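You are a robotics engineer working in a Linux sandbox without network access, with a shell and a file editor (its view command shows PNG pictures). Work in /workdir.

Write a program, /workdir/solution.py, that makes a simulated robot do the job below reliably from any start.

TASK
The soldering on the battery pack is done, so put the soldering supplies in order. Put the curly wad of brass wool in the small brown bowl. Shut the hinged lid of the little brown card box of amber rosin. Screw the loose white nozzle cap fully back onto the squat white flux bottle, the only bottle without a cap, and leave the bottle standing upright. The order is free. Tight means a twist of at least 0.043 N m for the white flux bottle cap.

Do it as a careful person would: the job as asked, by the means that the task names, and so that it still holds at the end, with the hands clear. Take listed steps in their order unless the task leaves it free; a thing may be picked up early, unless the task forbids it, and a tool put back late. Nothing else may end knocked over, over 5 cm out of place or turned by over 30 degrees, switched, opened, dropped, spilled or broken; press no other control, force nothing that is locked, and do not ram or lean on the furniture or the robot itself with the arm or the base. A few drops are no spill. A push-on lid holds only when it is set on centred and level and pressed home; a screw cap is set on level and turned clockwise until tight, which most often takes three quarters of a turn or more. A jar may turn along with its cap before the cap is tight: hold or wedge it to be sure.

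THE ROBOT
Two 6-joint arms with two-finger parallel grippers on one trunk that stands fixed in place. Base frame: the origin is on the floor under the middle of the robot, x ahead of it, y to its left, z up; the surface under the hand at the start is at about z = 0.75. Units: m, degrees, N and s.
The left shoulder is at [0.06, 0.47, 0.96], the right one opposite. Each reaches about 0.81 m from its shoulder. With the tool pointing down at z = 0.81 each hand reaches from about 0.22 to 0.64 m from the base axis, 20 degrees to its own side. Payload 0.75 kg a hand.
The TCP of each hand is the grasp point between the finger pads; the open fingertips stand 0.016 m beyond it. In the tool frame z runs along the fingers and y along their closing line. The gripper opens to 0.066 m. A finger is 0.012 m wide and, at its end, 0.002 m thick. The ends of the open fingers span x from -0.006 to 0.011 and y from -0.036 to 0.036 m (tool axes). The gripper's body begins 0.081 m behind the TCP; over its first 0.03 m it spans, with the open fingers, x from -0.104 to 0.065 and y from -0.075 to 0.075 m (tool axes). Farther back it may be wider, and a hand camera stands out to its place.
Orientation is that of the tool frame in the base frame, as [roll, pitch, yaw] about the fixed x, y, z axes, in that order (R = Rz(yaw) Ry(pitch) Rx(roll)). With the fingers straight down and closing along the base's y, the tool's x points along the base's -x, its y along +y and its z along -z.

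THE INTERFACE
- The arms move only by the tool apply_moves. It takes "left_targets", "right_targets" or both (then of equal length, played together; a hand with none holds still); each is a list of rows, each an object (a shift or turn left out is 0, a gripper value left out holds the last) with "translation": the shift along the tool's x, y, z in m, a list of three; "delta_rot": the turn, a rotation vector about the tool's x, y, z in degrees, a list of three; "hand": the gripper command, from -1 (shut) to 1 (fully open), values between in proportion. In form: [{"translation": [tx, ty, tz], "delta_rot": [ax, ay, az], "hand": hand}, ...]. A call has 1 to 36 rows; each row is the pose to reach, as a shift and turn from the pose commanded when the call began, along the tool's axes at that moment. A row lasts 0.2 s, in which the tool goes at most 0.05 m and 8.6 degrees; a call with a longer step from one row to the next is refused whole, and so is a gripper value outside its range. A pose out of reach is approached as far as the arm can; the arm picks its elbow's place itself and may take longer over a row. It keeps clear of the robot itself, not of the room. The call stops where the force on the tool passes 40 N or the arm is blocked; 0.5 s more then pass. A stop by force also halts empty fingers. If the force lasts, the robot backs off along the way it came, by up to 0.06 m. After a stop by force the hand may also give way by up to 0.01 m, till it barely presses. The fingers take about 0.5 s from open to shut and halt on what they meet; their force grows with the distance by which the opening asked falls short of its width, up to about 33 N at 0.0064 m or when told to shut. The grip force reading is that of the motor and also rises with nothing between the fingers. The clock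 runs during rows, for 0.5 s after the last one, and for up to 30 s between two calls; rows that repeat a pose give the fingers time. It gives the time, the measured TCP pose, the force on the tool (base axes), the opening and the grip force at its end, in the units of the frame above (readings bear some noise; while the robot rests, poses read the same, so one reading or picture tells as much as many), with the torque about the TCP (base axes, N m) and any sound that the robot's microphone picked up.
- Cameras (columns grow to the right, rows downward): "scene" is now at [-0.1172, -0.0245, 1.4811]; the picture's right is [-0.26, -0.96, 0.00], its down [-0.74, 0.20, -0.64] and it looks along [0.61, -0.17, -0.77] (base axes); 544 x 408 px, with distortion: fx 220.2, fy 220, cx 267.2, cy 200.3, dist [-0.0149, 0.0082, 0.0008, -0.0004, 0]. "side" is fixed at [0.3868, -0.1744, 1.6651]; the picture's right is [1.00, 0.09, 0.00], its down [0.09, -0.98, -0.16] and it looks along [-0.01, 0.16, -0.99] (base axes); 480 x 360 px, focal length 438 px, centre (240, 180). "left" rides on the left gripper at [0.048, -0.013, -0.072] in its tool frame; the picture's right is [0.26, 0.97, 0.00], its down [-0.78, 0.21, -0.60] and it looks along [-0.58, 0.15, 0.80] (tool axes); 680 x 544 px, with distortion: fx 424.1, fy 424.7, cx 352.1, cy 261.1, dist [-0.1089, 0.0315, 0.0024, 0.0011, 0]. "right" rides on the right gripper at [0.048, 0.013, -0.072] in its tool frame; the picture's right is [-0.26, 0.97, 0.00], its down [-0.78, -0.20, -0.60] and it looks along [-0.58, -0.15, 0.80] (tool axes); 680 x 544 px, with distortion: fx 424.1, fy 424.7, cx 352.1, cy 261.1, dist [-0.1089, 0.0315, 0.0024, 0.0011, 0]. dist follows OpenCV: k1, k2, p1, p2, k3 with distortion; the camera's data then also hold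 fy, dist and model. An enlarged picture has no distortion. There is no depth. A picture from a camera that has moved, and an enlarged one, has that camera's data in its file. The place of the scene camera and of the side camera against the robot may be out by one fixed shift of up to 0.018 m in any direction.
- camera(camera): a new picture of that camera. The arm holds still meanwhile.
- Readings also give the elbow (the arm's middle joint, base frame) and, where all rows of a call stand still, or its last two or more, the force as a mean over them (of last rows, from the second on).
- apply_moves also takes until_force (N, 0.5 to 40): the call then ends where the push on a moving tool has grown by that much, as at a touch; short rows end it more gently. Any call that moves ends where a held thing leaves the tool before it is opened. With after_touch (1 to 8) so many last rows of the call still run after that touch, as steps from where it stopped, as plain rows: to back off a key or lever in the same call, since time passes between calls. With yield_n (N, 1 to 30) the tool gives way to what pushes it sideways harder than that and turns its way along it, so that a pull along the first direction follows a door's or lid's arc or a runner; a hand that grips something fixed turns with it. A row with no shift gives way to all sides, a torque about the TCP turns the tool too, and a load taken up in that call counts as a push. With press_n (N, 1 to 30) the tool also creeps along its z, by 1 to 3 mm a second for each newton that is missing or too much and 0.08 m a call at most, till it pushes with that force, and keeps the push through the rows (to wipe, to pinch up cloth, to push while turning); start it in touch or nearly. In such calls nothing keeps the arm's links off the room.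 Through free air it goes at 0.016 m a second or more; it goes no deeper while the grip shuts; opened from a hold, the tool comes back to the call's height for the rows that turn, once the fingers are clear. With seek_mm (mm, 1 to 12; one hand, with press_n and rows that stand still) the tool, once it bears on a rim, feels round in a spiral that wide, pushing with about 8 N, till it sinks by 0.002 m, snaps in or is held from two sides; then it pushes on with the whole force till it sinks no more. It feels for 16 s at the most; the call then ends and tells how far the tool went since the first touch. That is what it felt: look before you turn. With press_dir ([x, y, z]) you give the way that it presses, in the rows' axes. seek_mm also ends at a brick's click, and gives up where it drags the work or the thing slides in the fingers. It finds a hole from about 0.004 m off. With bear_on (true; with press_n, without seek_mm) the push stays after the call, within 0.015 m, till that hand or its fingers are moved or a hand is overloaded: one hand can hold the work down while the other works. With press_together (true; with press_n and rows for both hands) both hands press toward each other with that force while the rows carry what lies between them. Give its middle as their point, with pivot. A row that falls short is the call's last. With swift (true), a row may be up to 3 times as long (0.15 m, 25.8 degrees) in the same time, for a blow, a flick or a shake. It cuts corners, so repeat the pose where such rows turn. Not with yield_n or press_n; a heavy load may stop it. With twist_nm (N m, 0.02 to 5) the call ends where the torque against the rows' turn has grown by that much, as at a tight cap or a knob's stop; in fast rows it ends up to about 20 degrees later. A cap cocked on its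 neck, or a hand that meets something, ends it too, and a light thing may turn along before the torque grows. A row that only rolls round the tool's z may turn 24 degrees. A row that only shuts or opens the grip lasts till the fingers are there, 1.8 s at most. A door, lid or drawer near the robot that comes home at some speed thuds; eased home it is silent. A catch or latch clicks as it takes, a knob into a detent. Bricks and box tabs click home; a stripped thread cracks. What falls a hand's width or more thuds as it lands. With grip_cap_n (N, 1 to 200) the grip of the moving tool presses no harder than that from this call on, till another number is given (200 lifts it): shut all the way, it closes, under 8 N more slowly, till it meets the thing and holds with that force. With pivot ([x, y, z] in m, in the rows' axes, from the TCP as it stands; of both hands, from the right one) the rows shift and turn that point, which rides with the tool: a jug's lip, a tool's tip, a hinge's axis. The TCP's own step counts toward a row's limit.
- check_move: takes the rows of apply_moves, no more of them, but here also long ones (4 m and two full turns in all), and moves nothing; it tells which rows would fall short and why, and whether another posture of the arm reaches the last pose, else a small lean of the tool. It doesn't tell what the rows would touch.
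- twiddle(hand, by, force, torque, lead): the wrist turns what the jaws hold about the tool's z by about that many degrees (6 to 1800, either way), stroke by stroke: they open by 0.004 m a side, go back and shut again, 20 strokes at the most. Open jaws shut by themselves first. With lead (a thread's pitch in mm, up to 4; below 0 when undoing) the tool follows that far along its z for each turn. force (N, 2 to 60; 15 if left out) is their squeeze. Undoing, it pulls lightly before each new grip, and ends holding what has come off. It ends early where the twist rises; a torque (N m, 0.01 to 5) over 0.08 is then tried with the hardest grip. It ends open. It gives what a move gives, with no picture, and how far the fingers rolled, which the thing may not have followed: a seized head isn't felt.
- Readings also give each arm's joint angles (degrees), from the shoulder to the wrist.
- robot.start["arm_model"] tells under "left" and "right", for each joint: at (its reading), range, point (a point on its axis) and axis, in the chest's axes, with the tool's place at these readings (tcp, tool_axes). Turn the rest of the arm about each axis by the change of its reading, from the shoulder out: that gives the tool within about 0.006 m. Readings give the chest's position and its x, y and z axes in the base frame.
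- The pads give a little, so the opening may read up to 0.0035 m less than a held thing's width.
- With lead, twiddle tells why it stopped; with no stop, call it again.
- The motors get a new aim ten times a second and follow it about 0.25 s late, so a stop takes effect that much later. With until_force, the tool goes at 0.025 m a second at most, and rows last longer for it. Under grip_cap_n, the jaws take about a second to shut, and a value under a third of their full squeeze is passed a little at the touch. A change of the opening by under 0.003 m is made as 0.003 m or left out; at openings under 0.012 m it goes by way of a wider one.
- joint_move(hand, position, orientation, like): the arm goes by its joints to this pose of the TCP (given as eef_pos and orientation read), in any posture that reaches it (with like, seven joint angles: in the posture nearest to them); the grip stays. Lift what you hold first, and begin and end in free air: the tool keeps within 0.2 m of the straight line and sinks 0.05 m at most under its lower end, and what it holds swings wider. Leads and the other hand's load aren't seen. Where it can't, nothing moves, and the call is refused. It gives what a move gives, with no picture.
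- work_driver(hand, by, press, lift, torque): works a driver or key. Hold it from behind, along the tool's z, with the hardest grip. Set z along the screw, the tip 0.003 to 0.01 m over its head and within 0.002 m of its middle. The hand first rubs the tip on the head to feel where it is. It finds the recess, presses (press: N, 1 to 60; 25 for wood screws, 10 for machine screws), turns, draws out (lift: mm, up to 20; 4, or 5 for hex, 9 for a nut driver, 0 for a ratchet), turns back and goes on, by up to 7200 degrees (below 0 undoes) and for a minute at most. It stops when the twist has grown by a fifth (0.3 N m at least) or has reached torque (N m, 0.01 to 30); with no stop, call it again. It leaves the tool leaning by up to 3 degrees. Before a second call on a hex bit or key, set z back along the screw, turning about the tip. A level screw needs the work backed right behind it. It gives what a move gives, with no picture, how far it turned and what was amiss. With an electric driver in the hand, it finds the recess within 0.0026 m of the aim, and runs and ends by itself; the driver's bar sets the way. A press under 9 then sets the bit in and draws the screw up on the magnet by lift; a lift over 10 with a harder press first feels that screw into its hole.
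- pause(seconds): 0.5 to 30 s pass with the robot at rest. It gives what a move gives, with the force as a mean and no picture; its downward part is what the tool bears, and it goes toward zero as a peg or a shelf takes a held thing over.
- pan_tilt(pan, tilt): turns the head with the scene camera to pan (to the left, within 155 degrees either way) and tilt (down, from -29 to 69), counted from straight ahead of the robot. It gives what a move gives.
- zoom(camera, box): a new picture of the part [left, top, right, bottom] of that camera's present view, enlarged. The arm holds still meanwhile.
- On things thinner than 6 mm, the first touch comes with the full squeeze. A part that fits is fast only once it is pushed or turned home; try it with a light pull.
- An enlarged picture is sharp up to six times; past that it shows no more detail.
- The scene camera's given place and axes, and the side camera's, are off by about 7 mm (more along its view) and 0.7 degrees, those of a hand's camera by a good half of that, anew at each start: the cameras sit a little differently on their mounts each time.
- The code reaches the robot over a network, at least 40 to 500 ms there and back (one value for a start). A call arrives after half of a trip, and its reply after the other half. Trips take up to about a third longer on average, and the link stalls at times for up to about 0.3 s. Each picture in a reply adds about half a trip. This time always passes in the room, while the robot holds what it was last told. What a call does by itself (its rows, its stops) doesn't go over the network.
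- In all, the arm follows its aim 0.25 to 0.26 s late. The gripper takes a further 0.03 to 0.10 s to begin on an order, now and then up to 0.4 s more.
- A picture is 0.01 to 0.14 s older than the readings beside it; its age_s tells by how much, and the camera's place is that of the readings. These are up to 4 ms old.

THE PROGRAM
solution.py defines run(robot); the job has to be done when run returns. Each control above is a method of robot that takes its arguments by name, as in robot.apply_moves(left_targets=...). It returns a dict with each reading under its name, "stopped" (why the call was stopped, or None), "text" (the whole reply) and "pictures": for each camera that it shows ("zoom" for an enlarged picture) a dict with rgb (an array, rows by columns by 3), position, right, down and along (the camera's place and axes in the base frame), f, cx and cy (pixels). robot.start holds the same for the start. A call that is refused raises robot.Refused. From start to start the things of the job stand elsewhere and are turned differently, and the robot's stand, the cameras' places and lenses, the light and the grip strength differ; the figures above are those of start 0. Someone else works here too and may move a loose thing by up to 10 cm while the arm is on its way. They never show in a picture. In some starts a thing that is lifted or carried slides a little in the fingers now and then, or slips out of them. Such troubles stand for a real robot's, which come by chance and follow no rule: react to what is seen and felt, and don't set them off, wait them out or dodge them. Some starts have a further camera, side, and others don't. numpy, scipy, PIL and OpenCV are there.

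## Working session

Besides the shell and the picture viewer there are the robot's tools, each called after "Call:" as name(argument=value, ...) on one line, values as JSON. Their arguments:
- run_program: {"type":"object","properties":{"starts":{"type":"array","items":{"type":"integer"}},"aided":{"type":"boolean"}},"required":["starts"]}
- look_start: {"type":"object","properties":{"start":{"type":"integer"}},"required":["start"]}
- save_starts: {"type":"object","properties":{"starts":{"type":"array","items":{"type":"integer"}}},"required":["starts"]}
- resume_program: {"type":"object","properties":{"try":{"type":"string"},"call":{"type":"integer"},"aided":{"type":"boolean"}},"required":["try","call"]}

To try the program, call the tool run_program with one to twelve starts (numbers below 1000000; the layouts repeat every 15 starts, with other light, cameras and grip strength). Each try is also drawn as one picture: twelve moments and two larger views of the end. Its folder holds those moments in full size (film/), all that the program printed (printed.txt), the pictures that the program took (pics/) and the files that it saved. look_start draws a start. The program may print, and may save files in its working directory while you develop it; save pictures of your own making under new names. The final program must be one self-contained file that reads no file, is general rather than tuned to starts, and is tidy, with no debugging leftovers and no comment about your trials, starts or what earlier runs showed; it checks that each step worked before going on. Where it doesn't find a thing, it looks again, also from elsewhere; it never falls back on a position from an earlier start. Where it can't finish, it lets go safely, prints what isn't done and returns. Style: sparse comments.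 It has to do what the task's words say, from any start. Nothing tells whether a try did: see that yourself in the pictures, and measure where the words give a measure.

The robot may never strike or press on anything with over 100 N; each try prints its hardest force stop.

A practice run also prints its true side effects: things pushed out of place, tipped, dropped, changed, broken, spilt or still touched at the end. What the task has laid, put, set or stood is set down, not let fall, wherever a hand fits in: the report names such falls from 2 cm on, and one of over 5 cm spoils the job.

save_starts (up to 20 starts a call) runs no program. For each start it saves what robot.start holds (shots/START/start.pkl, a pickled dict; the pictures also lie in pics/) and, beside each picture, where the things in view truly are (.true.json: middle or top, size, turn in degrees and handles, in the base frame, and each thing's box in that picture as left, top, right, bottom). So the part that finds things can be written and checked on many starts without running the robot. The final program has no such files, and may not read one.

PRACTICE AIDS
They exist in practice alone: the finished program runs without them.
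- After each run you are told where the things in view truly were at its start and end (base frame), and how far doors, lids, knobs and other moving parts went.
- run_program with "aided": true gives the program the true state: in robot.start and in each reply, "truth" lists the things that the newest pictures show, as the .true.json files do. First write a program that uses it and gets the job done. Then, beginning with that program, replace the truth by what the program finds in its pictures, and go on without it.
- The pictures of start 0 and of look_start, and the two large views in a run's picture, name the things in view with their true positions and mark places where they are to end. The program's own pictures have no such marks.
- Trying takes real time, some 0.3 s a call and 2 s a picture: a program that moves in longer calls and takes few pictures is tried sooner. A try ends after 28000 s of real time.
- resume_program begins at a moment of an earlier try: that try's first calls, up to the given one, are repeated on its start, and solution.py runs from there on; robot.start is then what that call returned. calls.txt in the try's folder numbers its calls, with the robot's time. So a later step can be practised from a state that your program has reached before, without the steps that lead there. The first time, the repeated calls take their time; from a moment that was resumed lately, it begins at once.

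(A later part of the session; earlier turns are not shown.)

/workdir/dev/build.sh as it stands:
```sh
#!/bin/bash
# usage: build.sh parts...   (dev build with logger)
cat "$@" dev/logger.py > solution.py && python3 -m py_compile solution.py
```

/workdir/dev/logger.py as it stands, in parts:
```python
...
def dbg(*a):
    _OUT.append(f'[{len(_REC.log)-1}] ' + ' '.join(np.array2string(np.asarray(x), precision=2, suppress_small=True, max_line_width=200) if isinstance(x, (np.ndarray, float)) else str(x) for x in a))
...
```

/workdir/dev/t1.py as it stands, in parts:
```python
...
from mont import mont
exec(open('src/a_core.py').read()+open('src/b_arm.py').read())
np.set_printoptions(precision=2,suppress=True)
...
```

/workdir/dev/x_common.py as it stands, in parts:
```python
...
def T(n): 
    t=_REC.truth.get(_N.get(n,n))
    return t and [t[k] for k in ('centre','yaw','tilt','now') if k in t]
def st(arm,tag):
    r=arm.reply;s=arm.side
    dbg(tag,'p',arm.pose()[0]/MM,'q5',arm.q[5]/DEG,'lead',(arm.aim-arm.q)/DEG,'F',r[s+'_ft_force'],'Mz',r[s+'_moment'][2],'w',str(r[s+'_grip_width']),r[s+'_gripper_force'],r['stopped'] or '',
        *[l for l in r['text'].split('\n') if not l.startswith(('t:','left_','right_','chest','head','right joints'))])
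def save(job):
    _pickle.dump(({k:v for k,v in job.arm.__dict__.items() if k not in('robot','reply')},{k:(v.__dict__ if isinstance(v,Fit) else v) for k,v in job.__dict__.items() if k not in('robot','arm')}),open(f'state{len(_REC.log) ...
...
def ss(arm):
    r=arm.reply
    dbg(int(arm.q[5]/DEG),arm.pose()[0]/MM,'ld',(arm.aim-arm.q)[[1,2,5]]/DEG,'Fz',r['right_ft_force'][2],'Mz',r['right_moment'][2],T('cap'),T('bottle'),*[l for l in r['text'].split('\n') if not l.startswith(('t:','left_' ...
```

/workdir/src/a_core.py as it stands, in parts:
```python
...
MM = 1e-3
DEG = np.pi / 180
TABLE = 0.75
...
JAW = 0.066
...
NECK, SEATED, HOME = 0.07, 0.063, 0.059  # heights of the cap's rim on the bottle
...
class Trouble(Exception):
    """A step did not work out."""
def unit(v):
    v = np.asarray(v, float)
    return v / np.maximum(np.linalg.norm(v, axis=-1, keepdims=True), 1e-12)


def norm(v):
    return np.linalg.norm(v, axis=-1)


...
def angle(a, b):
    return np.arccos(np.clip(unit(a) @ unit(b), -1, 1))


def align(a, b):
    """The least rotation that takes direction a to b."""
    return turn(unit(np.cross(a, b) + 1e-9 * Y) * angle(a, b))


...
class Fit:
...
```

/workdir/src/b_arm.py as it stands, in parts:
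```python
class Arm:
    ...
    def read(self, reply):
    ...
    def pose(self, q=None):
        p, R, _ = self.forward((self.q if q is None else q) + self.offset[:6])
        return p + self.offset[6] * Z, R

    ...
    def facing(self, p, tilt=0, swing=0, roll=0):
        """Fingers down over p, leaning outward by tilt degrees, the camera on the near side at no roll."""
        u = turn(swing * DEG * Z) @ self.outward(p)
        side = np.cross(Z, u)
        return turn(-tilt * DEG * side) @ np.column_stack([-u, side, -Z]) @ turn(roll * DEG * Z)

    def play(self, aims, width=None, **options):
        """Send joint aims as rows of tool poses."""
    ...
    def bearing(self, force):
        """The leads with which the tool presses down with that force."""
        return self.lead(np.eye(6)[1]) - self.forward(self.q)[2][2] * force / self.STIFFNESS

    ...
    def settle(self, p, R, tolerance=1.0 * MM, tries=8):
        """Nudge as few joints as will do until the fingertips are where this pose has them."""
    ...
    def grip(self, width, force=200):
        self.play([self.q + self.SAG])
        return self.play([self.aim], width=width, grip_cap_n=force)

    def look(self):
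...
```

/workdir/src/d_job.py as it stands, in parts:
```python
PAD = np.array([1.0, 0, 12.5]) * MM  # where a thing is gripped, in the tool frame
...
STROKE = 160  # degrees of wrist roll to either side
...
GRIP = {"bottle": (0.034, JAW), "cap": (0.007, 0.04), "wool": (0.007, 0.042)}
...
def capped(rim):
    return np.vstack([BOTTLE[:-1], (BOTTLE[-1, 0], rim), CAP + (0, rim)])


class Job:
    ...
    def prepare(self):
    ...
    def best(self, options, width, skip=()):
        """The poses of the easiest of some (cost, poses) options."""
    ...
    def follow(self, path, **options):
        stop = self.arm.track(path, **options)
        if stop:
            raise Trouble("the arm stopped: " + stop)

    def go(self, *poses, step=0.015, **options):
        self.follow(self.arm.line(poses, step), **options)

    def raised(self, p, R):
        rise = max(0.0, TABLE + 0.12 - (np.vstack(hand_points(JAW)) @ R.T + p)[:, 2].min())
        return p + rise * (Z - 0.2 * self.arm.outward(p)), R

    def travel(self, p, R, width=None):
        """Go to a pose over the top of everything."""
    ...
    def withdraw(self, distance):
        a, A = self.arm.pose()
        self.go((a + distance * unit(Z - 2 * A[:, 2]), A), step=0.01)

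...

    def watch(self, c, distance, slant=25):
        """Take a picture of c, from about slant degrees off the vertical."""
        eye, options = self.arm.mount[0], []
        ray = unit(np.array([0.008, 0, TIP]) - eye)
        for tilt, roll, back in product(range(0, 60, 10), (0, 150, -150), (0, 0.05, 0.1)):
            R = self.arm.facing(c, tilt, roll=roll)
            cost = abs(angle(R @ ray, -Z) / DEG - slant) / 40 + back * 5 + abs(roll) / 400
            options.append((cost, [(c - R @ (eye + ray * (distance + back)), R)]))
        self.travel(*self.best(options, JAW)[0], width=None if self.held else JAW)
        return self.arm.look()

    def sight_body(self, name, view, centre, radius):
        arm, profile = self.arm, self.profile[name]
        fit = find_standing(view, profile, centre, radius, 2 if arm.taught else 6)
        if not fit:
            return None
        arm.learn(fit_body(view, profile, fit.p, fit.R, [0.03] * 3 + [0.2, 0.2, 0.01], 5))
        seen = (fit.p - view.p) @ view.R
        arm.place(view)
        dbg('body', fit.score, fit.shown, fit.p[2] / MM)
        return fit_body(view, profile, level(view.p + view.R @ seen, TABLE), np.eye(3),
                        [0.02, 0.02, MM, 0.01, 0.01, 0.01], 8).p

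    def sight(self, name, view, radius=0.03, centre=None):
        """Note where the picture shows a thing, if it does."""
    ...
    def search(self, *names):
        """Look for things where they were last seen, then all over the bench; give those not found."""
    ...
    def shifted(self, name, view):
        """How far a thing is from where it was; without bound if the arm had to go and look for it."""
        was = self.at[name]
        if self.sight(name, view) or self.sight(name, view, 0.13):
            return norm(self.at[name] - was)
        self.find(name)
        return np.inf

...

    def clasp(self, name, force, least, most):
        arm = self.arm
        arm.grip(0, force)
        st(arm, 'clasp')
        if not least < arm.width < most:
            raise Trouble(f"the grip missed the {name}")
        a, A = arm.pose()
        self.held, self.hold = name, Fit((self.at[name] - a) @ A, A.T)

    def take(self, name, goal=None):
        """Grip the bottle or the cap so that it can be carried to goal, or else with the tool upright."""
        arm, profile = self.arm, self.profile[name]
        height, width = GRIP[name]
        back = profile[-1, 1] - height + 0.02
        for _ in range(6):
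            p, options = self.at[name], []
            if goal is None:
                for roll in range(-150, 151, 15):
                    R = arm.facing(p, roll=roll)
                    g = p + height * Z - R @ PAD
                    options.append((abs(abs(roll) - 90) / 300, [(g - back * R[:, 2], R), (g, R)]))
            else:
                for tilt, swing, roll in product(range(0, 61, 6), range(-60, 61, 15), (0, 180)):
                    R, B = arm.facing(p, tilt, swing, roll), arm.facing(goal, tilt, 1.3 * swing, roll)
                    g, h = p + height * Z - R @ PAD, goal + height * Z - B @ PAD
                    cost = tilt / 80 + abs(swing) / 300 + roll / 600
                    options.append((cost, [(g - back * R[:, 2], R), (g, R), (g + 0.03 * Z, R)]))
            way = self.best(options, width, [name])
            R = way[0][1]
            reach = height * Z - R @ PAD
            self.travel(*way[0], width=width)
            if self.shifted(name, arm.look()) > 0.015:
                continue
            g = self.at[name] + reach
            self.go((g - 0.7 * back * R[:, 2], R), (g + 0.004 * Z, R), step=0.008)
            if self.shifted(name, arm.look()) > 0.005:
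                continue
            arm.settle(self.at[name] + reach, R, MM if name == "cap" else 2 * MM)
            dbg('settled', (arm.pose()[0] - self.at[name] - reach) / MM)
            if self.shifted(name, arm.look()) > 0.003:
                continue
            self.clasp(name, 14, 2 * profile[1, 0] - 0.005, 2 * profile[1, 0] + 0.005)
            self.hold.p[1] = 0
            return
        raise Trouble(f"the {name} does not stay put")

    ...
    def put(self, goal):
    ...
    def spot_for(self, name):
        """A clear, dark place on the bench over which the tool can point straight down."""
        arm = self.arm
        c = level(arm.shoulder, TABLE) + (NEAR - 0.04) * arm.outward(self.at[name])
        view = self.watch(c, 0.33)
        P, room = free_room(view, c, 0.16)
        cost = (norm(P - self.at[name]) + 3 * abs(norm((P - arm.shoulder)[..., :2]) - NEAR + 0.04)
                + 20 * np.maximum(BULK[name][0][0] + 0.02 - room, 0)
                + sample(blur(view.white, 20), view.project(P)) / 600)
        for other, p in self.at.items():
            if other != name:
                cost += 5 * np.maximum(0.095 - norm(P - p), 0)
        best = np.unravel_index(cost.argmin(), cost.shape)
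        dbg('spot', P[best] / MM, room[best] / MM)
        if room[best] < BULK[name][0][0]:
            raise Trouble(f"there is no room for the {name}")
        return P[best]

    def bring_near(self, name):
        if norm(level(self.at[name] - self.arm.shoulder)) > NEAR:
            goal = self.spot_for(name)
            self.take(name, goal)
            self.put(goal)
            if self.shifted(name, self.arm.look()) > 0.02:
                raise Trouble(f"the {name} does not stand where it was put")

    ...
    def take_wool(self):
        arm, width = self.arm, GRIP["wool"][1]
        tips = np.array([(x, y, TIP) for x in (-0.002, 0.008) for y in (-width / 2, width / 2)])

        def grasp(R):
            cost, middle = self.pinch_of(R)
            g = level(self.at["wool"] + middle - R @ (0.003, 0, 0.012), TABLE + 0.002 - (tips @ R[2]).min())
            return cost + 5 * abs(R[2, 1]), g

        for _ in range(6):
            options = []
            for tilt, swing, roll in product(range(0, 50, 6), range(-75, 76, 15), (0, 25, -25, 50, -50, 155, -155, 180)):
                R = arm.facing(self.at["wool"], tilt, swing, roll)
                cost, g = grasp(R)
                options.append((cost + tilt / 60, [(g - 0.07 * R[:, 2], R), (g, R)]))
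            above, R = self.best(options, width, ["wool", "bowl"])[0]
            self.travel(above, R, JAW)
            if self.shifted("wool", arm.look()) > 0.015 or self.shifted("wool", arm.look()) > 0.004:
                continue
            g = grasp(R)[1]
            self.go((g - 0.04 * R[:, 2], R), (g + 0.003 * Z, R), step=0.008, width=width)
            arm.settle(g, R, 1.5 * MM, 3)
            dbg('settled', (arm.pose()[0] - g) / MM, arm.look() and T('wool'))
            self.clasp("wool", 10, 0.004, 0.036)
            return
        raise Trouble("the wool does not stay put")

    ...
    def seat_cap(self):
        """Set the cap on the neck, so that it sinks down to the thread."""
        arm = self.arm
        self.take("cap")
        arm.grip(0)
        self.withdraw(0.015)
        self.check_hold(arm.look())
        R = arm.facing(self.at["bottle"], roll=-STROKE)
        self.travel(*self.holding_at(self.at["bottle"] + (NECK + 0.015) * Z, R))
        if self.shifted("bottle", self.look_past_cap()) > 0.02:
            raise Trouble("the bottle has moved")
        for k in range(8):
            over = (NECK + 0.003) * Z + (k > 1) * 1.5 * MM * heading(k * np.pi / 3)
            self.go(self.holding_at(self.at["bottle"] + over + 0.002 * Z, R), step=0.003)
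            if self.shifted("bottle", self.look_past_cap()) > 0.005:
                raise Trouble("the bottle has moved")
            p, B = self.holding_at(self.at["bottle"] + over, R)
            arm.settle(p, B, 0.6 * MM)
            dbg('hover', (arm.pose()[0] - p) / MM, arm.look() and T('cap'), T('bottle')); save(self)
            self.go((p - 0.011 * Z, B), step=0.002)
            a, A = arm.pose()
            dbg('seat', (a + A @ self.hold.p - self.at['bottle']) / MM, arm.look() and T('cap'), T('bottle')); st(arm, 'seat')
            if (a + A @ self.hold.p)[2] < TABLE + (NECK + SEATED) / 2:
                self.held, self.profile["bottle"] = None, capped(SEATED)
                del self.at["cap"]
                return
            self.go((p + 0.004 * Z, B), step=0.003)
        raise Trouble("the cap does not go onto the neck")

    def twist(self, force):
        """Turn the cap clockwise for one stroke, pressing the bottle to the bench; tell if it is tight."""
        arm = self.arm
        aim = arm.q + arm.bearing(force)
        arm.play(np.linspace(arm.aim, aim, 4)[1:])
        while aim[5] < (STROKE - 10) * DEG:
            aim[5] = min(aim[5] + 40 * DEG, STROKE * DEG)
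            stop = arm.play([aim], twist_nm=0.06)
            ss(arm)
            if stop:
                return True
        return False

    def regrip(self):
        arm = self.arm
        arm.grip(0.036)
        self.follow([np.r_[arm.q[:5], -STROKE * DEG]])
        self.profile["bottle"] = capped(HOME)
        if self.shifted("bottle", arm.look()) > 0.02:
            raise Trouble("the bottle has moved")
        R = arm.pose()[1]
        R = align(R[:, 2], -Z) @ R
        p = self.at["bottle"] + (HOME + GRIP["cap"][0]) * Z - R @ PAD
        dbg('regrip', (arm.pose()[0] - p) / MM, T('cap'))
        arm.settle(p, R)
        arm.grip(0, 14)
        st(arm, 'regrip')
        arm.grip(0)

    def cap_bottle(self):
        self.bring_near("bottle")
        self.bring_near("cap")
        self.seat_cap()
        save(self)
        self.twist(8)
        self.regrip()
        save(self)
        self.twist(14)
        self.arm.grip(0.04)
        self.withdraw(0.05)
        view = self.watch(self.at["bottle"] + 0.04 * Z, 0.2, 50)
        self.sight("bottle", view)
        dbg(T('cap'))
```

```bash
cd /workdir
python3 - <<'EOF'
import re
s=open('src/d_job.py').read()
def rep(a,b,n=1):
    global s
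    assert s.count(a)>=1,a
    s=s.replace(a,b) if n==0 else s.replace(a,b,n)
def between(a,b,new):
    global s
    i=s.index(a);j=s.index(b,i) if b else len(s)
    s=s[:i]+new+s[j:]
between("    def watch(","    def sight_body",'''    def viewing(self, c, R, distance):
        """The tool pose from which the camera sees c between the fingertips."""
        eye = self.arm.mount[0]
        return c - R @ (eye + unit(PAD - eye) * distance), R

    def watch(self, c, distance, slant=25):
        """Take a picture of c, from about slant degrees off the vertical."""
        arm, options = self.arm, []
        for tilt, roll, back in product(range(0, 60, 10), (0, 150, -150), (0, 0.05, 0.1)):
            R = arm.facing(c, tilt, roll=roll)
            cost = abs(angle(R @ (arm.mount[0] - PAD), Z) / DEG - slant) / 40 + back * 5 + abs(roll) / 600
            options.append((cost, [self.viewing(c, R, distance + back)]))
        self.travel(*self.best(options, JAW)[0], width=None if self.held else JAW)
        return arm.look()

''')
between("    def clasp(","    def take(",'''    def clasp(self, name, force, size, slack):
        arm = self.arm
        arm.grip(0, force)
        st(arm, 'clasp')
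        if abs(arm.width - size) > slack:
            arm.grip(GRIP[name][1])
            return False
        a, A = arm.pose()
        self.held, self.hold = name, Fit((self.at[name] - a) @ A, A.T)
        return True

''')
rep('''            self.clasp(name, 14, 2 * profile[1, 0] - 0.005, 2 * profile[1, 0] + 0.005)
            self.hold.p[1] = 0
            return
        raise Trouble(f"the {name} does not stay put")''','''            if self.clasp(name, 14, 2 * profile[1, 0], 0.005):
                self.hold.p[1] = 0
                return
        raise Trouble(f"the {name} could not be gripped")''')
rep('''                    R, B = arm.facing(p, tilt, swing, roll), arm.facing(goal, tilt, 1.3 * swing, roll)
                    g, h = p + height * Z - R @ PAD, goal + height * Z - B @ PAD
''','''                    R = arm.facing(p, tilt, swing, roll)
                    g = p + height * Z - R @ PAD
''')
rep('''            above, R = self.best(options, width, ["wool", "bowl"])[0]
            self.travel(above, R, JAW)
            if self.shifted("wool", arm.look()) > 0.015 or self.shifted("wool", arm.look()) > 0.004:
                continue
            g = grasp(R)[1]
            self.go((g - 0.04 * R[:, 2], R), (g + 0.003 * Z, R), step=0.008, width=width)
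            arm.settle(g, R, 1.5 * MM, 3)
            dbg('settled', (arm.pose()[0] - g) / MM, arm.look() and T('wool'))
            self.clasp("wool", 10, 0.004, 0.036)
            return
        raise Trouble("the wool does not stay put")''','''            above, R = self.best(options, width, ["wool"])[0]
            self.travel(above, R, JAW)
            if self.shifted("wool", arm.look()) > 0.015:
                continue
            g = grasp(R)[1]
            self.go((g - 0.04 * R[:, 2], R), (g + 0.004 * Z, R), step=0.008, width=width)
            arm.settle(g, R, 1.5 * MM, 3)
            dbg('settled', (arm.pose()[0] - g) / MM, arm.look() and T('wool'))
            if self.clasp("wool", 10, 0.02, 0.015):
                return
        raise Trouble("the wool could not be gripped")''')
rep('[(g - 0.07 * R[:, 2], R), (g, R)]','[self.viewing(self.at["wool"], R, 0.19), (g - 0.04 * R[:, 2], R), (g, R)]')
rep('TABLE + 0.002 - (tips','TABLE + 0.003 - (tips')
rep('''        for other, p in self.at.items():
            if other != name:
                cost += 5 * np.maximum(0.095 - norm(P - p), 0)''','''        for other in self.at.keys() & self.profile.keys() - {name}:
            cost += 5 * np.maximum(0.09 - norm(P - self.at[other]), 0)''')
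between("    def twist(",None,'''    def regrip(self):
        arm = self.arm
        arm.grip(GRIP["cap"][1])
        self.follow([np.r_[arm.q[:5], -STROKE * DEG]])
        self.profile["bottle"] = capped(HOME)
        if self.shifted("bottle", arm.look()) > 0.02:
            raise Trouble("the bottle has moved")
        R = arm.pose()[1]
        R = align(R[:, 2], -Z) @ R
        p = self.at["bottle"] + (HOME + 0.009) * Z - R @ PAD
        dbg('regrip', (arm.pose()[0] - p) / MM, T('cap'))
        arm.settle(p, R)
        arm.grip(0, 14)
        arm.grip(0)

    def screw_cap(self):
        """Turn the cap clockwise, wedging the bottle on the bench, until it twice resists the twist."""
        arm = self.arm
        base, force, resisted = arm.q, 8, False
        for _ in range(12):
            if arm.q[5] > (STROKE - 20) * DEG:
                self.regrip()
                base, force = arm.q, 14
            aim = np.r_[(base + arm.bearing(force))[:5], arm.q[5]]
            arm.play(np.linspace(arm.aim, aim, 4)[1:])
            end = np.r_[aim[:5], min(aim[5] + (24 if resisted else 160) * DEG, STROKE * DEG)]
            stop = arm.play(np.linspace(aim, end, 13 if resisted else 22)[1:], twist_nm=0.09 if resisted else 0.06)
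            ss(arm)
            if stop and "torque" not in stop:
                raise Trouble("the arm stopped: " + stop)
            if stop and resisted:
                return
            resisted = bool(stop)
            if stop:
                base, force = arm.q, 14
        raise Trouble("the cap does not come tight")

    def cap_bottle(self):
        self.bring_near("bottle")
        self.bring_near("cap")
        self.seat_cap()
        self.screw_cap()
        self.arm.grip(0.04)
        self.withdraw(0.05)
        view = self.watch(self.at["bottle"] + 0.05 * Z, 0.18, 60)
        self.sight("bottle", view)
        dbg('END', T('cap'), T('bottle'))

    def let_go(self):
        arm = self.arm
        if self.held:
            arm.play([arm.aim] * 3)
            st(arm, 'letgo')
            try:
                if arm.width > 0.004:
                    self.put(self.at[self.held])
            except Trouble:
                pass
        self.held = None
        arm.grip(min(JAW, arm.width + 0.02))
        self.go(self.raised(*arm.pose()))
''')
rep("< TABLE + (NECK + SEATED) / 2:","< TABLE + NECK - 0.0025:")
open('src/d_job.py','w').write(s)
EOF
cat > dev/ed.py <<'EOF'
class Ed:
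    def __init__(s,f):s.f=f;s.s=open(f).read()
    def rep(s,a,b,n=1):
        assert s.s.count(a)>=1,a
        s.s=s.s.replace(a,b) if n==0 else s.s.replace(a,b,n);s.w()
    def between(s,a,b,new):
        i=s.s.index(a);j=s.s.index(b,i+1) if b else len(s.s);s.s=s.s[:i]+new+s.s[j:];s.w()
    def w(s):open(s.f,'w').write(s.s)
A,B,C,D=(Ed('src/'+n) for n in('a_core.py','b_arm.py','c_find.py','d_job.py'))
EOF
cat > dev/e9.py <<'EOF'
def run(robot):
    job=Job(robot);job.prepare()
    dbg('missing',job.search('bottle','cap','wool','bowl','box'))
    for step in(job.stow_wool,job.shut_box,job.cap_bottle):
      for k in range(2):
        dbg('STEP',step.__name__);save(job)
        try: step();break
        except Trouble as e:
            dbg('TROUBLE',e);print(step.__name__,e);job.let_go()
EOF
dev/build.sh src/*.py dev/x_common.py dev/e9.py
cat > dev/g.sh <<'EOF'
#!/bin/bash
# g.sh N pattern : grep the last N runs
for d in $(ls -d runs/*|tail -$1); do echo "== $d"; grep -E "$2" $d/dbg.txt | cut -c1-${3:-170}; done
EOF
chmod +x dev/g.sh
```

```text
(no output)
```

Call:
run_program(starts=[1,2,4,5,7], aided=true)

```text
start 1: the program ran to its end; ended at 435 s after 230 calls; force stops 0; side effects: none; picture: runs/018_start1/film.png
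truly, at the start (base frame, m): brass wool wad middle [0.482, -0.034, 0.758], turned 9.0 degrees; brown scrap bowl middle [0.54, -0.311, 0.764], turned 156.0 degrees; rosin box lid middle [0.469, 0.07, 0.779], turned to 110.0 degrees (shut 0.0, open 140.0); white flux bottle middle [0.555, -0.043, 0.785], turned 172.0 degrees; red balance wire middle [0.281, 0.131, 0.798]; white balance wire middle [0.272, 0.115, 0.797]; yellow balance wire middle [0.278, 0.14, 0.795]; bare battery pack middle [0.297, 0.124, 0.773], turned -106.0 degrees; grey power lead middle [0.359, 0.191, 0.779]; work lamp head middle [0.512, 0.243, 0.919], turned to -0.0 degrees (shut -35.0, open 35.0); red power lead middle [0.225, 0.112, 0.79]; solder wire middle [0.413, 0.192, 0.78]; solder spool middle [0.425, 0.19, 0.763], turned -90.0 degrees; pink wire offcut middle [0.371, 0.2, 0.751]; rosin box middle [0.45, 0.07, 0.757], turned -90.0 degrees; steel tweezers middle [0.287, 0.251, 0.754], turned -69.0 degrees
truly, at the end (base frame, m): brass wool wad middle [0.534, -0.311, 0.773], turned -9.0 degrees; brown scrap bowl middle [0.54, -0.311, 0.764], turned 156.0 degrees; rosin box lid middle [0.448, 0.069, 0.765], turned to -0.0 degrees (shut 0.0, open 140.0); white flux bottle middle [0.434, -0.122, 0.785], turned 67.0 degrees; white flux bottle cap middle [0.434, -0.122, 0.827], turned -90.0 degrees; iron switch middle [0.304, -0.115, 0.773], turned to -12.0 degrees (shut -12.0, open 12.0); soldering iron middle [0.328, -0.067, 0.76], turned -118.0 degrees; combination pliers middle [0.352, -0.251, 0.758], turned -90.0 degrees; pliers handle middle [0.324, -0.273, 0.758], turned to 0.0 degrees (shut 0.0, open 32.0); rosin box middle [0.45, 0.069, 0.757], turned -90.0 degrees; plywood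 slat middle [0.559, 0.094, 0.752], turned -90.0 degrees; work lamp head middle [0.512, 0.243, 0.919], turned to -0.0 degrees (shut -35.0, open 35.0); red test probe middle [0.564, 0.093, 0.759], turned -94.0 degrees; white balance wire middle [0.272, 0.115, 0.797]; bare battery pack middle [0.297, 0.124, 0.773], turned -106.0 degrees; glue gun trigger middle [0.694, -0.038, 0.763], turned to -0.0 degrees (shut 0.0, open 20.0)
truly, parts that move: rosin box lid turns from 0 (shut) to 140 (open) degrees: 110 at the start, -0 to 110 on the way, -0 at the end; work lamp head turns from -35 (shut) to 35 (open) degrees: -0 at the start, -0 to -0 on the way, -0 at the end; iron switch turns from -12 (shut) to 12 (open) degrees: -12 at the start, -12 to -12 on the way, -12 at the end; pliers handle turns from 0 (shut) to 32 (open) degrees: 0 at the start, 0 to 0 on the way, 0 at the end; tweezers leg turns from 0 (shut) to 5 (open) degrees: -0 at the start, -0 to -0 on the way, -0 at the end; glue gun trigger turns from 0 (shut) to 20 (open) degrees: -0 at the start, -0 to -0 on the way, -0 at the end
cap_bottle the cap does not come tight
Traceback (most recent call last):
  File "solution.py", line 1239, in run
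    try: _run(_REC)
         ~~~~^^^^^^
  File "solution.py", line 1203, in run
    try: step();break
         ~~~~^^
  File "solution.py", line 1157, in cap_bottle
    self.bring_near("cap")
    ~~~~~~~~~~~~~~~^^^^^^^
  File "solution.py", line 965, in bring_near
    if norm(level(self.at[name] - self.arm.shoulder)) > NEAR:
                  ~~~~~~~^^^^^^
KeyError: 'cap'

start 2: the program ran to its end; ended at 258 s after 143 calls; force stops 0; side effects: none; picture: runs/018_start2/film.png
truly, at the start (base frame, m): brass wool wad middle [0.434, -0.117, 0.758], turned -90.0 degrees; brown scrap bowl middle [0.527, -0.325, 0.764], turned 69.0 degrees; rosin box lid middle [0.469, 0.02, 0.779], turned to 110.0 degrees (shut 0.0, open 140.0); white flux bottle middle [0.516, -0.092, 0.785], turned 15.0 degrees; red balance wire middle [0.281, 0.081, 0.798]; white balance wire middle [0.272, 0.065, 0.797]; yellow balance wire middle [0.278, 0.09, 0.795]; bare battery pack middle [0.297, 0.074, 0.773], turned -106.0 degrees; grey power lead middle [0.359, 0.141, 0.779]; red power lead middle [0.225, 0.062, 0.79]; solder wire middle [0.413, 0.142, 0.78]; work lamp head middle [0.512, 0.193, 0.919], turned to -0.0 degrees (shut -35.0, open 35.0); solder spool middle [0.425, 0.14, 0.763], turned -90.0 degrees; pink wire offcut middle [0.371, 0.15, 0.751]; rosin box middle [0.45, 0.02, 0.757], turned -90.0 degrees; steel tweezers middle [0.287, 0.201, 0.754], turned -69.0 degrees
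truly, at the end (base frame, m): brass wool wad middle [0.531, -0.323, 0.769], turned -130.0 degrees; brown scrap bowl middle [0.528, -0.325, 0.764], turned 69.0 degrees; rosin box lid middle [0.447, 0.019, 0.765], turned to -0.0 degrees (shut 0.0, open 140.0); white flux bottle middle [0.437, -0.121, 0.785], turned -6.0 degrees; white flux bottle cap middle [0.437, -0.121, 0.827], turned -33.0 degrees; iron switch middle [0.304, -0.165, 0.773], turned to -12.0 degrees (shut -12.0, open 12.0); soldering iron middle [0.328, -0.117, 0.76], turned -118.0 degrees; combination pliers middle [0.352, -0.301, 0.758], turned -90.0 degrees; pliers handle middle [0.324, -0.323, 0.758], turned to 0.0 degrees (shut 0.0, open 32.0); rosin box middle [0.449, 0.019, 0.757], turned -90.0 degrees; white balance wire middle [0.272, 0.065, 0.797]; bare battery pack middle [0.297, 0.074, 0.773], turned -106.0 degrees; red balance wire middle [0.281, 0.081, 0.798]; yellow balance wire middle [0.278, 0.09, 0.795]; red power lead middle [0.225, 0.062, 0.79]; plywood slat middle [0.559, 0.044, 0.752], turned -90.0 degrees
truly, parts that move: rosin box lid turns from 0 (shut) to 140 (open) degrees: 110 at the start, -0 to 110 on the way, -0 at the end; work lamp head turns from -35 (shut) to 35 (open) degrees: -0 at the start, -0 to -0 on the way, -0 at the end; iron switch turns from -12 (shut) to 12 (open) degrees: -12 at the start, -12 to -12 on the way, -12 at the end; grey spare knob turns from -135 (shut) to 135 (open) degrees: -0 at the start, -0 to -0 on the way, -0 at the end; tweezers leg turns from 0 (shut) to 5 (open) degrees: -0 at the start, -0 to -0 on the way, -0 at the end; pliers handle turns from 0 (shut) to 32 (open) degrees: 0 at the start, 0 to 0 on the way, 0 at the end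; glue gun trigger turns from 0 (shut) to 20 (open) degrees: -0 at the start, -0 to -0 on the way, -0 at the end

start 4: the program ran to its end; ended at 261 s after 208 calls; force stops 0; side effects: none; picture: runs/018_start4/film.png
truly, at the start (base frame, m): brass wool wad middle [0.443, -0.08, 0.758], turned -76.0 degrees; brown scrap bowl middle [0.564, -0.208, 0.764], turned -129.0 degrees; rosin box lid middle [0.469, 0.07, 0.779], turned to 110.0 degrees (shut 0.0, open 140.0); white flux bottle middle [0.543, -0.048, 0.785], turned 158.0 degrees; red balance wire middle [0.281, 0.131, 0.798]; white balance wire middle [0.272, 0.115, 0.797]; yellow balance wire middle [0.278, 0.14, 0.795]; bare battery pack middle [0.297, 0.124, 0.773], turned -106.0 degrees; grey power lead middle [0.359, 0.191, 0.779]; solder wire middle [0.413, 0.192, 0.78]; work lamp head middle [0.512, 0.243, 0.919], turned to -0.0 degrees (shut -35.0, open 35.0); rosin box middle [0.45, 0.07, 0.757], turned -90.0 degrees; solder spool middle [0.425, 0.19, 0.763], turned -90.0 degrees; pink wire offcut middle [0.371, 0.2, 0.751]; tweezers leg middle [0.287, 0.237, 0.754], turned to -0.0 degrees (shut 0.0, open 5.0); steel tweezers middle [0.287, 0.251, 0.754], turned -69.0 degrees
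truly, at the end (base frame, m): brass wool wad middle [0.562, -0.203, 0.77], turned -61.0 degrees; brown scrap bowl middle [0.564, -0.208, 0.764], turned -129.0 degrees; rosin box lid middle [0.447, 0.069, 0.765], turned to -0.0 degrees (shut 0.0, open 140.0); white flux bottle middle [0.445, -0.126, 0.785], turned 157.0 degrees; white flux bottle cap middle [0.445, -0.126, 0.827], turned 118.0 degrees; iron switch middle [0.304, -0.115, 0.773], turned to -12.0 degrees (shut -12.0, open 12.0); soldering iron middle [0.328, -0.067, 0.76], turned -118.0 degrees; combination pliers middle [0.352, -0.251, 0.758], turned -90.0 degrees; pliers handle middle [0.324, -0.273, 0.758], turned to 0.0 degrees (shut 0.0, open 32.0); rosin box middle [0.449, 0.069, 0.757], turned -90.0 degrees; iron cord middle [0.331, -0.344, 0.683]; white balance wire middle [0.272, 0.115, 0.797]; work lamp head middle [0.512, 0.243, 0.919], turned to -0.0 degrees (shut -35.0, open 35.0); bare battery pack middle [0.297, 0.124, 0.773], turned -106.0 degrees; red balance wire middle [0.281, 0.131, 0.798]; plywood slat middle [0.559, 0.094, 0.752], turned -90.0 degrees
truly, parts that move: rosin box lid turns from 0 (shut) to 140 (open) degrees: 110 at the start, -0 to 110 on the way, -0 at the end; work lamp head turns from -35 (shut) to 35 (open) degrees: -0 at the start, -0 to -0 on the way, -0 at the end; tweezers leg turns from 0 (shut) to 5 (open) degrees: -0 at the start, -0 to -0 on the way, -0 at the end; iron switch turns from -12 (shut) to 12 (open) degrees: -12 at the start, -12 to -12 on the way, -12 at the end; pliers handle turns from 0 (shut) to 32 (open) degrees: 0 at the start, 0 to 0 on the way, 0 at the end; glue gun trigger turns from 0 (shut) to 20 (open) degrees: -0 at the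 start, -0 to -0 on the way, -0 at the end

start 5: the program ran to its end; ended at 300 s after 217 calls; force stops 0; side effects: none; picture: runs/018_start5/film.png
truly, at the start (base frame, m): brass wool wad middle [0.445, -0.048, 0.758], turned -156.0 degrees; brown scrap bowl middle [0.568, -0.283, 0.764], turned -91.0 degrees; rosin box lid middle [0.469, 0.07, 0.779], turned to 110.0 degrees (shut 0.0, open 140.0); white flux bottle middle [0.527, -0.054, 0.785], turned 88.0 degrees; work lamp head middle [0.512, 0.243, 0.919], turned to -0.0 degrees (shut -35.0, open 35.0); solder wire middle [0.413, 0.192, 0.78]; grey power lead middle [0.359, 0.191, 0.779]; solder spool middle [0.425, 0.19, 0.763], turned -90.0 degrees; bare battery pack middle [0.297, 0.124, 0.773], turned -106.0 degrees; pink wire offcut middle [0.371, 0.2, 0.751]; rosin box middle [0.45, 0.07, 0.757], turned -90.0 degrees; battery case lid middle [0.402, 0.272, 0.765], turned 88.0 degrees; red power lead middle [0.225, 0.112, 0.79]; steel tweezers middle [0.287, 0.251, 0.754], turned -69.0 degrees; tweezers leg middle [0.287, 0.237, 0.754], turned to -0.0 degrees (shut 0.0, open 5.0); glue gun cord middle [0.398, 0.302, 0.751]
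truly, at the end (base frame, m): brass wool wad middle [0.57, -0.284, 0.771], turned 178.0 degrees; brown scrap bowl middle [0.568, -0.283, 0.764], turned -91.0 degrees; rosin box lid middle [0.446, 0.068, 0.765], turned to -0.0 degrees (shut 0.0, open 140.0); white flux bottle middle [0.426, -0.113, 0.785], turned 174.0 degrees; white flux bottle cap middle [0.426, -0.113, 0.827], turned 71.0 degrees; iron switch middle [0.304, -0.115, 0.773], turned to -12.0 degrees (shut -12.0, open 12.0); soldering iron middle [0.328, -0.067, 0.76], turned -118.0 degrees; combination pliers middle [0.352, -0.251, 0.758], turned -90.0 degrees; rosin box middle [0.448, 0.068, 0.757], turned -90.0 degrees; pliers handle middle [0.324, -0.273, 0.758], turned to 0.0 degrees (shut 0.0, open 32.0); plywood slat middle [0.559, 0.094, 0.752], turned -90.0 degrees; red test probe middle [0.564, 0.093, 0.759], turned -94.0 degrees; work lamp head middle [0.512, 0.243, 0.919], turned to -0.0 degrees (shut -35.0, open 35.0); glue gun trigger middle [0.694, -0.038, 0.763], turned to -0.0 degrees (shut 0.0, open 20.0); bare battery pack middle [0.297, 0.124, 0.773], turned -106.0 degrees; case screw middle [0.631, 0.077, 0.756], turned 95.0 degrees
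truly, parts that move: rosin box lid turns from 0 (shut) to 140 (open) degrees: 110 at the start, -0 to 110 on the way, -0 at the end; work lamp head turns from -35 (shut) to 35 (open) degrees: -0 at the start, -0 to -0 on the way, -0 at the end; tweezers leg turns from 0 (shut) to 5 (open) degrees: -0 at the start, -0 to -0 on the way, -0 at the end; iron switch turns from -12 (shut) to 12 (open) degrees: -12 at the start, -12 to -12 on the way, -12 at the end; pliers handle turns from 0 (shut) to 32 (open) degrees: 0 at the start, 0 to 0 on the way, 0 at the end; glue gun trigger turns from 0 (shut) to 20 (open) degrees: -0 at the start, -0 to -0 on the way, -0 at the end
cap_bottle the arm stopped: stopped in row 5 (right hand): the held thing left the tool; the commanded pose is now the measured one
Traceback (most recent call last):
  File "solution.py", line 1239, in run
    try: _run(_REC)
         ~~~~^^^^^^
  File "solution.py", line 1203, in run
    try: step();break
         ~~~~^^
  File "solution.py", line 1157, in cap_bottle
    self.bring_near("cap")
    ~~~~~~~~~~~~~~~^^^^^^^
  File "solution.py", line 965, in bring_near
    if norm(level(self.at[name] - self.arm.shoulder)) > NEAR:
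                  ~~~~~~~^^^^^^
KeyError: 'cap'

start 7: the program ran to its end; ended at 236 s after 158 calls; force stops 0; side effects: none; picture: runs/018_start7/film.png
truly, at the start (base frame, m): brass wool wad middle [0.444, -0.084, 0.758], turned -108.0 degrees; brown scrap bowl middle [0.504, -0.295, 0.764], turned 176.0 degrees; rosin box lid middle [0.469, 0.07, 0.779], turned to 110.0 degrees (shut 0.0, open 140.0); white flux bottle middle [0.542, -0.06, 0.785], turned -68.0 degrees; red balance wire middle [0.281, 0.131, 0.798]; work lamp head middle [0.512, 0.243, 0.919], turned to -0.0 degrees (shut -35.0, open 35.0); yellow balance wire middle [0.278, 0.14, 0.795]; white balance wire middle [0.272, 0.115, 0.797]; grey power lead middle [0.359, 0.191, 0.779]; combination pliers middle [0.352, -0.251, 0.758], turned -90.0 degrees; bare battery pack middle [0.297, 0.124, 0.773], turned -106.0 degrees; red power lead middle [0.225, 0.112, 0.79]; pliers handle middle [0.324, -0.273, 0.758], turned to 0.0 degrees (shut 0.0, open 32.0); solder wire middle [0.413, 0.192, 0.78]; pink wire offcut middle [0.371, 0.2, 0.751]; solder spool middle [0.425, 0.19, 0.763], turned -90.0 degrees
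truly, at the end (base frame, m): brass wool wad middle [0.506, -0.294, 0.773], turned -138.0 degrees; brown scrap bowl middle [0.504, -0.295, 0.764], turned 176.0 degrees; rosin box lid middle [0.447, 0.069, 0.765], turned to -0.0 degrees (shut 0.0, open 140.0); white flux bottle middle [0.448, -0.13, 0.785], turned -75.0 degrees; white flux bottle cap middle [0.448, -0.13, 0.827], turned 156.0 degrees; iron switch middle [0.304, -0.115, 0.773], turned to -12.0 degrees (shut -12.0, open 12.0); combination pliers middle [0.352, -0.251, 0.758], turned -90.0 degrees; soldering iron middle [0.328, -0.067, 0.76], turned -118.0 degrees; pliers handle middle [0.324, -0.273, 0.758], turned to 0.0 degrees (shut 0.0, open 32.0); iron cord middle [0.331, -0.344, 0.683]; rosin box middle [0.449, 0.069, 0.757], turned -90.0 degrees; work lamp head middle [0.512, 0.243, 0.919], turned to -0.0 degrees (shut -35.0, open 35.0); white balance wire middle [0.272, 0.115, 0.797]; bare battery pack middle [0.297, 0.124, 0.773], turned -106.0 degrees; red balance wire middle [0.281, 0.131, 0.798]; red half case middle [0.35, -0.478, 0.76], turned -87.0 degrees
truly, parts that move: rosin box lid turns from 0 (shut) to 140 (open) degrees: 110 at the start, -0 to 110 on the way, -0 at the end; work lamp head turns from -35 (shut) to 35 (open) degrees: -0 at the start, -0 to -0 on the way, -0 at the end; pliers handle turns from 0 (shut) to 32 (open) degrees: 0 at the start, 0 to 0 on the way, 0 at the end; iron switch turns from -12 (shut) to 12 (open) degrees: -12 at the start, -12 to -12 on the way, -12 at the end; tweezers leg turns from 0 (shut) to 5 (open) degrees: -0 at the start, -0 to -0 on the way, -0 at the end; glue gun trigger turns from 0 (shut) to 20 (open) degrees: -0 at the start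, -0 to -0 on the way, -0 at the end
```

```bash
cd /workdir; dev/g.sh 5 'TROUBLE|missing|False|in bowl|shut \[|hover|seat \[|END|regrip'
```

```text
== runs/018_start1
[12] sight box 0.22 False False [[0.45, 0.07, 0.757], -90.0, 0]
[15] missing []
[39] in bowl [-9.11  0.32 18.  ] 42.06 [[0.534, -0.311, 0.773], -9.0, 4]
[50] shut [458.02  66.74 751.4 ] 0.72 [[0.448, 0.069, 0.765], -0.0] [[0.45, 0.069, 0.757], -90.0, 0]
[110] hover [-0.01  0.02  0.37] [[0.441, -0.127, 0.841], -15.0, 0] [[0.441, -0.127, 0.785], 143.0, 0]
[112] seat [ 1.12  1.01 69.93] [[0.442, -0.126, 0.838], -15.0, 1] [[0.441, -0.127, 0.785], 143.0, 0]
[124] hover [-0.06  0.45 -0.62] [[0.441, -0.126, 0.841], -15.0, 0] [[0.441, -0.127, 0.785], 143.0, 0]
[126] seat [ 1.68  1.98 69.44] [[0.442, -0.124, 0.838], -15.0, 1] [[0.441, -0.126, 0.785], 143.0, 0]
[138] hover [-0.63 -0.58  0.59] [[0.44, -0.125, 0.842], -15.0, 0] [[0.441, -0.126, 0.785], 143.0, 0]
[140] seat [ 1.39  2.75 69.75] [[0.443, -0.123, 0.838], -15.0, 1] [[0.443, -0.125, 0.785], 143.0, 0]
[145] hover [ 0.11 -0.33 -0.38] [[0.442, -0.124, 0.841], -14.0, 1] [[0.443, -0.124, 0.785], 143.0, 0]
[147] seat [-0.44  0.43 63.2 ] [[0.443, -0.123, 0.831], -14.0, 0] [[0.443, -0.123, 0.785], 143.0, 0]
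[156] regrip [ 1.24 -0.04 -1.92] [[0.442, -0.124, 0.828], 26.0, 0]
[172] regrip [ 1.61 -0.95  0.08] [[0.441, -0.124, 0.827], 72.0, 0]
[186] regrip [ 1.93 -0.19 -1.43] [[0.438, -0.122, 0.827], 121.0, 0]
[201] regrip [ 2.1  -1.13 -1.15] [[0.436, -0.121, 0.827], 168.0, 0]
[217] regrip [ 1.25 -0.01 -0.19] [[0.435, -0.121, 0.827], -143.0, 0]
[227] TROUBLE the cap does not come tight
== runs/018_start2
[12] sight box 0.22 False False [[0.45, 0.02, 0.757], -90.0, 0]
[15] missing []
[39] in bowl [ 8.09  3.96 18.  ] 44.18 [[0.531, -0.323, 0.769], -130.0, 41]
[50] shut [450.86  14.97 749.96] 0.76 [[0.447, 0.019, 0.765], -0.0] [[0.449, 0.019, 0.757], -90.0, 0]
[114] hover [-0.16 -0.37  0.18] [[0.439, -0.12, 0.842], -9.0, 1] [[0.44, -0.12, 0.785], 18.0, 0]
[116] seat [ 0.17 -0.32 63.08] [[0.439, -0.119, 0.831], -9.0, 1] [[0.439, -0.119, 0.785], 18.0, 1]
[125] regrip [ 1.38 -1.13 -0.87] [[0.437, -0.121, 0.828], 33.0, 0]
[143] END [[0.437, -0.121, 0.827], -33.0, 0] [[0.437, -0.121, 0.785], -6.0, 0]
== runs/018_start4
[12] sight box 0.22 False False [[0.45, 0.07, 0.757], -90.0, 0]
[15] missing []
[28] sight wool 0.03 False False [[0.39, -0.059, 0.758], -45.0, 0]
[28] sight wool 0.13 False False [[0.39, -0.059, 0.758], -45.0, 0]
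[56] in bowl [-2.25 10.25 18.  ] 42.54 [[0.562, -0.203, 0.77], -61.0, 13]
[67] shut [440.57  68.66 751.12] 0.72 [[0.447, 0.069, 0.765], -0.0] [[0.449, 0.069, 0.757], -90.0, 0]
[135] hover [-0.42 -0.52  0.49] [[0.445, -0.124, 0.841], 121.0, 1] [[0.445, -0.124, 0.785], 160.0, 0]
[137] seat [ 2.21  2.02 69.84] [[0.447, -0.122, 0.838], 121.0, 1] [[0.445, -0.124, 0.785], 160.0, 0]
[143] hover [0.44 0.35 0.47] [[0.446, -0.124, 0.841], 121.0, 0] [[0.446, -0.124, 0.785], 160.0, 0]
[145] seat [ 1.71  1.21 69.07] [[0.448, -0.123, 0.837], 121.0, 3] [[0.446, -0.124, 0.785], 160.0, 0]
[153] hover [0.31 0.22 0.78] [[0.446, -0.122, 0.842], 121.0, 3] [[0.446, -0.124, 0.785], 160.0, 0]
[155] seat [ 0.5   2.68 69.69] [[0.447, -0.121, 0.838], 121.0, 3] [[0.446, -0.124, 0.785], 160.0, 0]
[166] hover [-0.25 -0.23  0.32] [[0.444, -0.124, 0.841], 121.0, 4] [[0.445, -0.124, 0.785], 160.0, 0]
[168] seat [ 0.6   1.13 70.42] [[0.446, -0.123, 0.838], 121.0, 3] [[0.446, -0.124, 0.786], 160.0, 2]
[179] hover [ 0.18 -0.04 -0.31] [[0.446, -0.125, 0.84], 121.0, 4] [[0.446, -0.124, 0.785], 159.0, 0]
[181] seat [-0.36 -0.52 64.29] [[0.446, -0.124, 0.832], 121.0, 4] [[0.445, -0.124, 0.785], 159.0, 0]
[190] regrip [ 1.87 -0.38 -1.23] [[0.443, -0.126, 0.828], 163.0, 0]
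[208] END [[0.445, -0.126, 0.827], 118.0, 0] [[0.445, -0.126, 0.785], 157.0, 0]
== runs/018_start5
[12] sight box 0.22 False False [[0.45, 0.07, 0.757], -90.0, 0]
[15] sight box 0.22 False False [[0.45, 0.07, 0.757], -90.0, 0]
[18] sight box 0.22 False False [[0.45, 0.07, 0.757], -90.0, 0]
[21] sight box 0.22 False False [[0.45, 0.07, 0.757], -90.0, 0]
[25] sight box 0.22 False False [[0.45, 0.07, 0.757], -90.0, 0]
[29] sight box 0.22 False False [[0.45, 0.07, 0.757], -90.0, 0]
[32] sight box 0.22 False False [[0.45, 0.07, 0.757], -90.0, 0]
[35] missing []
[58] in bowl [ 6.44 -3.74 18.  ] 44.1 [[0.57, -0.284, 0.771], 178.0, 3]
[69] shut [454.27  63.3  751.45] 0.74 [[0.446, 0.068, 0.765], -0.0] [[0.448, 0.068, 0.757], -90.0, 0]
[130] hover [-0.4 -0.3  0.4] [[0.435, -0.121, 0.841], -13.0, 1] [[0.436, -0.12, 0.785], 90.0, 0]
[132] seat [ 3.12  2.57 70.01] [[0.438, -0.118, 0.838], -13.0, 2] [[0.437, -0.119, 0.785], 90.0, 0]
[142] hover [-0.03  0.28 -0.2 ] [[0.437, -0.119, 0.841], -13.0, 1] [[0.437, -0.119, 0.785], 90.0, 0]
[144] seat [ 3.82  4.31 70.34] [[0.44, -0.115, 0.838], -13.0, 2] [[0.438, -0.118, 0.785], 90.0, 0]
[150] hover [ 0.07  0.09 -0.77] [[0.437, -0.117, 0.84], -13.0, 1] [[0.438, -0.118, 0.785], 90.0, 0]
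[152] seat [ 2.18  3.75 70.42] [[0.439, -0.114, 0.838], -13.0, 2] [[0.439, -0.117, 0.785], 90.0, 0]
[157] hover [-0.44 -0.34 -0.16] [[0.437, -0.118, 0.84], -13.0, 0] [[0.439, -0.117, 0.785], 90.0, 0]
[159] seat [ 1.57  2.77 70.08] [[0.44, -0.115, 0.838], -13.0, 0] [[0.44, -0.116, 0.785], 90.0, 0]
[164] hover [-0.37  0.04  0.88] [[0.439, -0.117, 0.841], -13.0, 0] [[0.44, -0.116, 0.785], 90.0, 0]
[166] seat [ 0.35  1.38 63.51] [[0.441, -0.115, 0.831], -13.0, 1] [[0.44, -0.115, 0.785], 90.0, 0]
[175] regrip [3.46 0.5  2.7 ] [[0.437, -0.114, 0.828], 27.0, 0]
[200] regrip [3.74 1.96 6.64] [[0.44, -0.114, 0.827], 70.0, 0]
[214] TROUBLE the arm stopped: stopped in row 5 (right hand): the held thing left the tool; the commanded pose is now the measured one
== runs/018_start7
[12] sight box 0.22 False False [[0.45, 0.07, 0.757], -90.0, 0]
[15] sight box 0.22 False False [[0.45, 0.07, 0.757], -90.0, 0]
[18] sight box 0.22 False False [[0.45, 0.07, 0.757], -90.0, 0]
[21] sight box 0.22 False False [[0.45, 0.07, 0.757], -90.0, 0]
[25] sight box 0.22 False False [[0.45, 0.07, 0.757], -90.0, 0]
[29] sight box 0.22 False False [[0.45, 0.07, 0.757], -90.0, 0]
[32] missing []
[55] in bowl [ 6.46  1.68 18.  ] 44.38 [[0.506, -0.294, 0.773], -138.0, 2]
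[66] shut [447.1   69.81 750.58] 0.71 [[0.447, 0.069, 0.765], -0.0] [[0.449, 0.069, 0.757], -90.0, 0]
[131] hover [ 0.06  0.19 -0.08] [[0.448, -0.129, 0.84], 165.0, 1] [[0.449, -0.129, 0.785], -66.0, 0]
[133] seat [ 1.03  0.39 63.68] [[0.449, -0.128, 0.831], 165.0, 1] [[0.45, -0.128, 0.785], -66.0, 1]
[142] regrip [0.57 1.15 1.25] [[0.449, -0.13, 0.828], -154.0, 0]
[158] END [[0.448, -0.13, 0.827], 156.0, 0] [[0.448, -0.13, 0.785], -75.0, 0]
```

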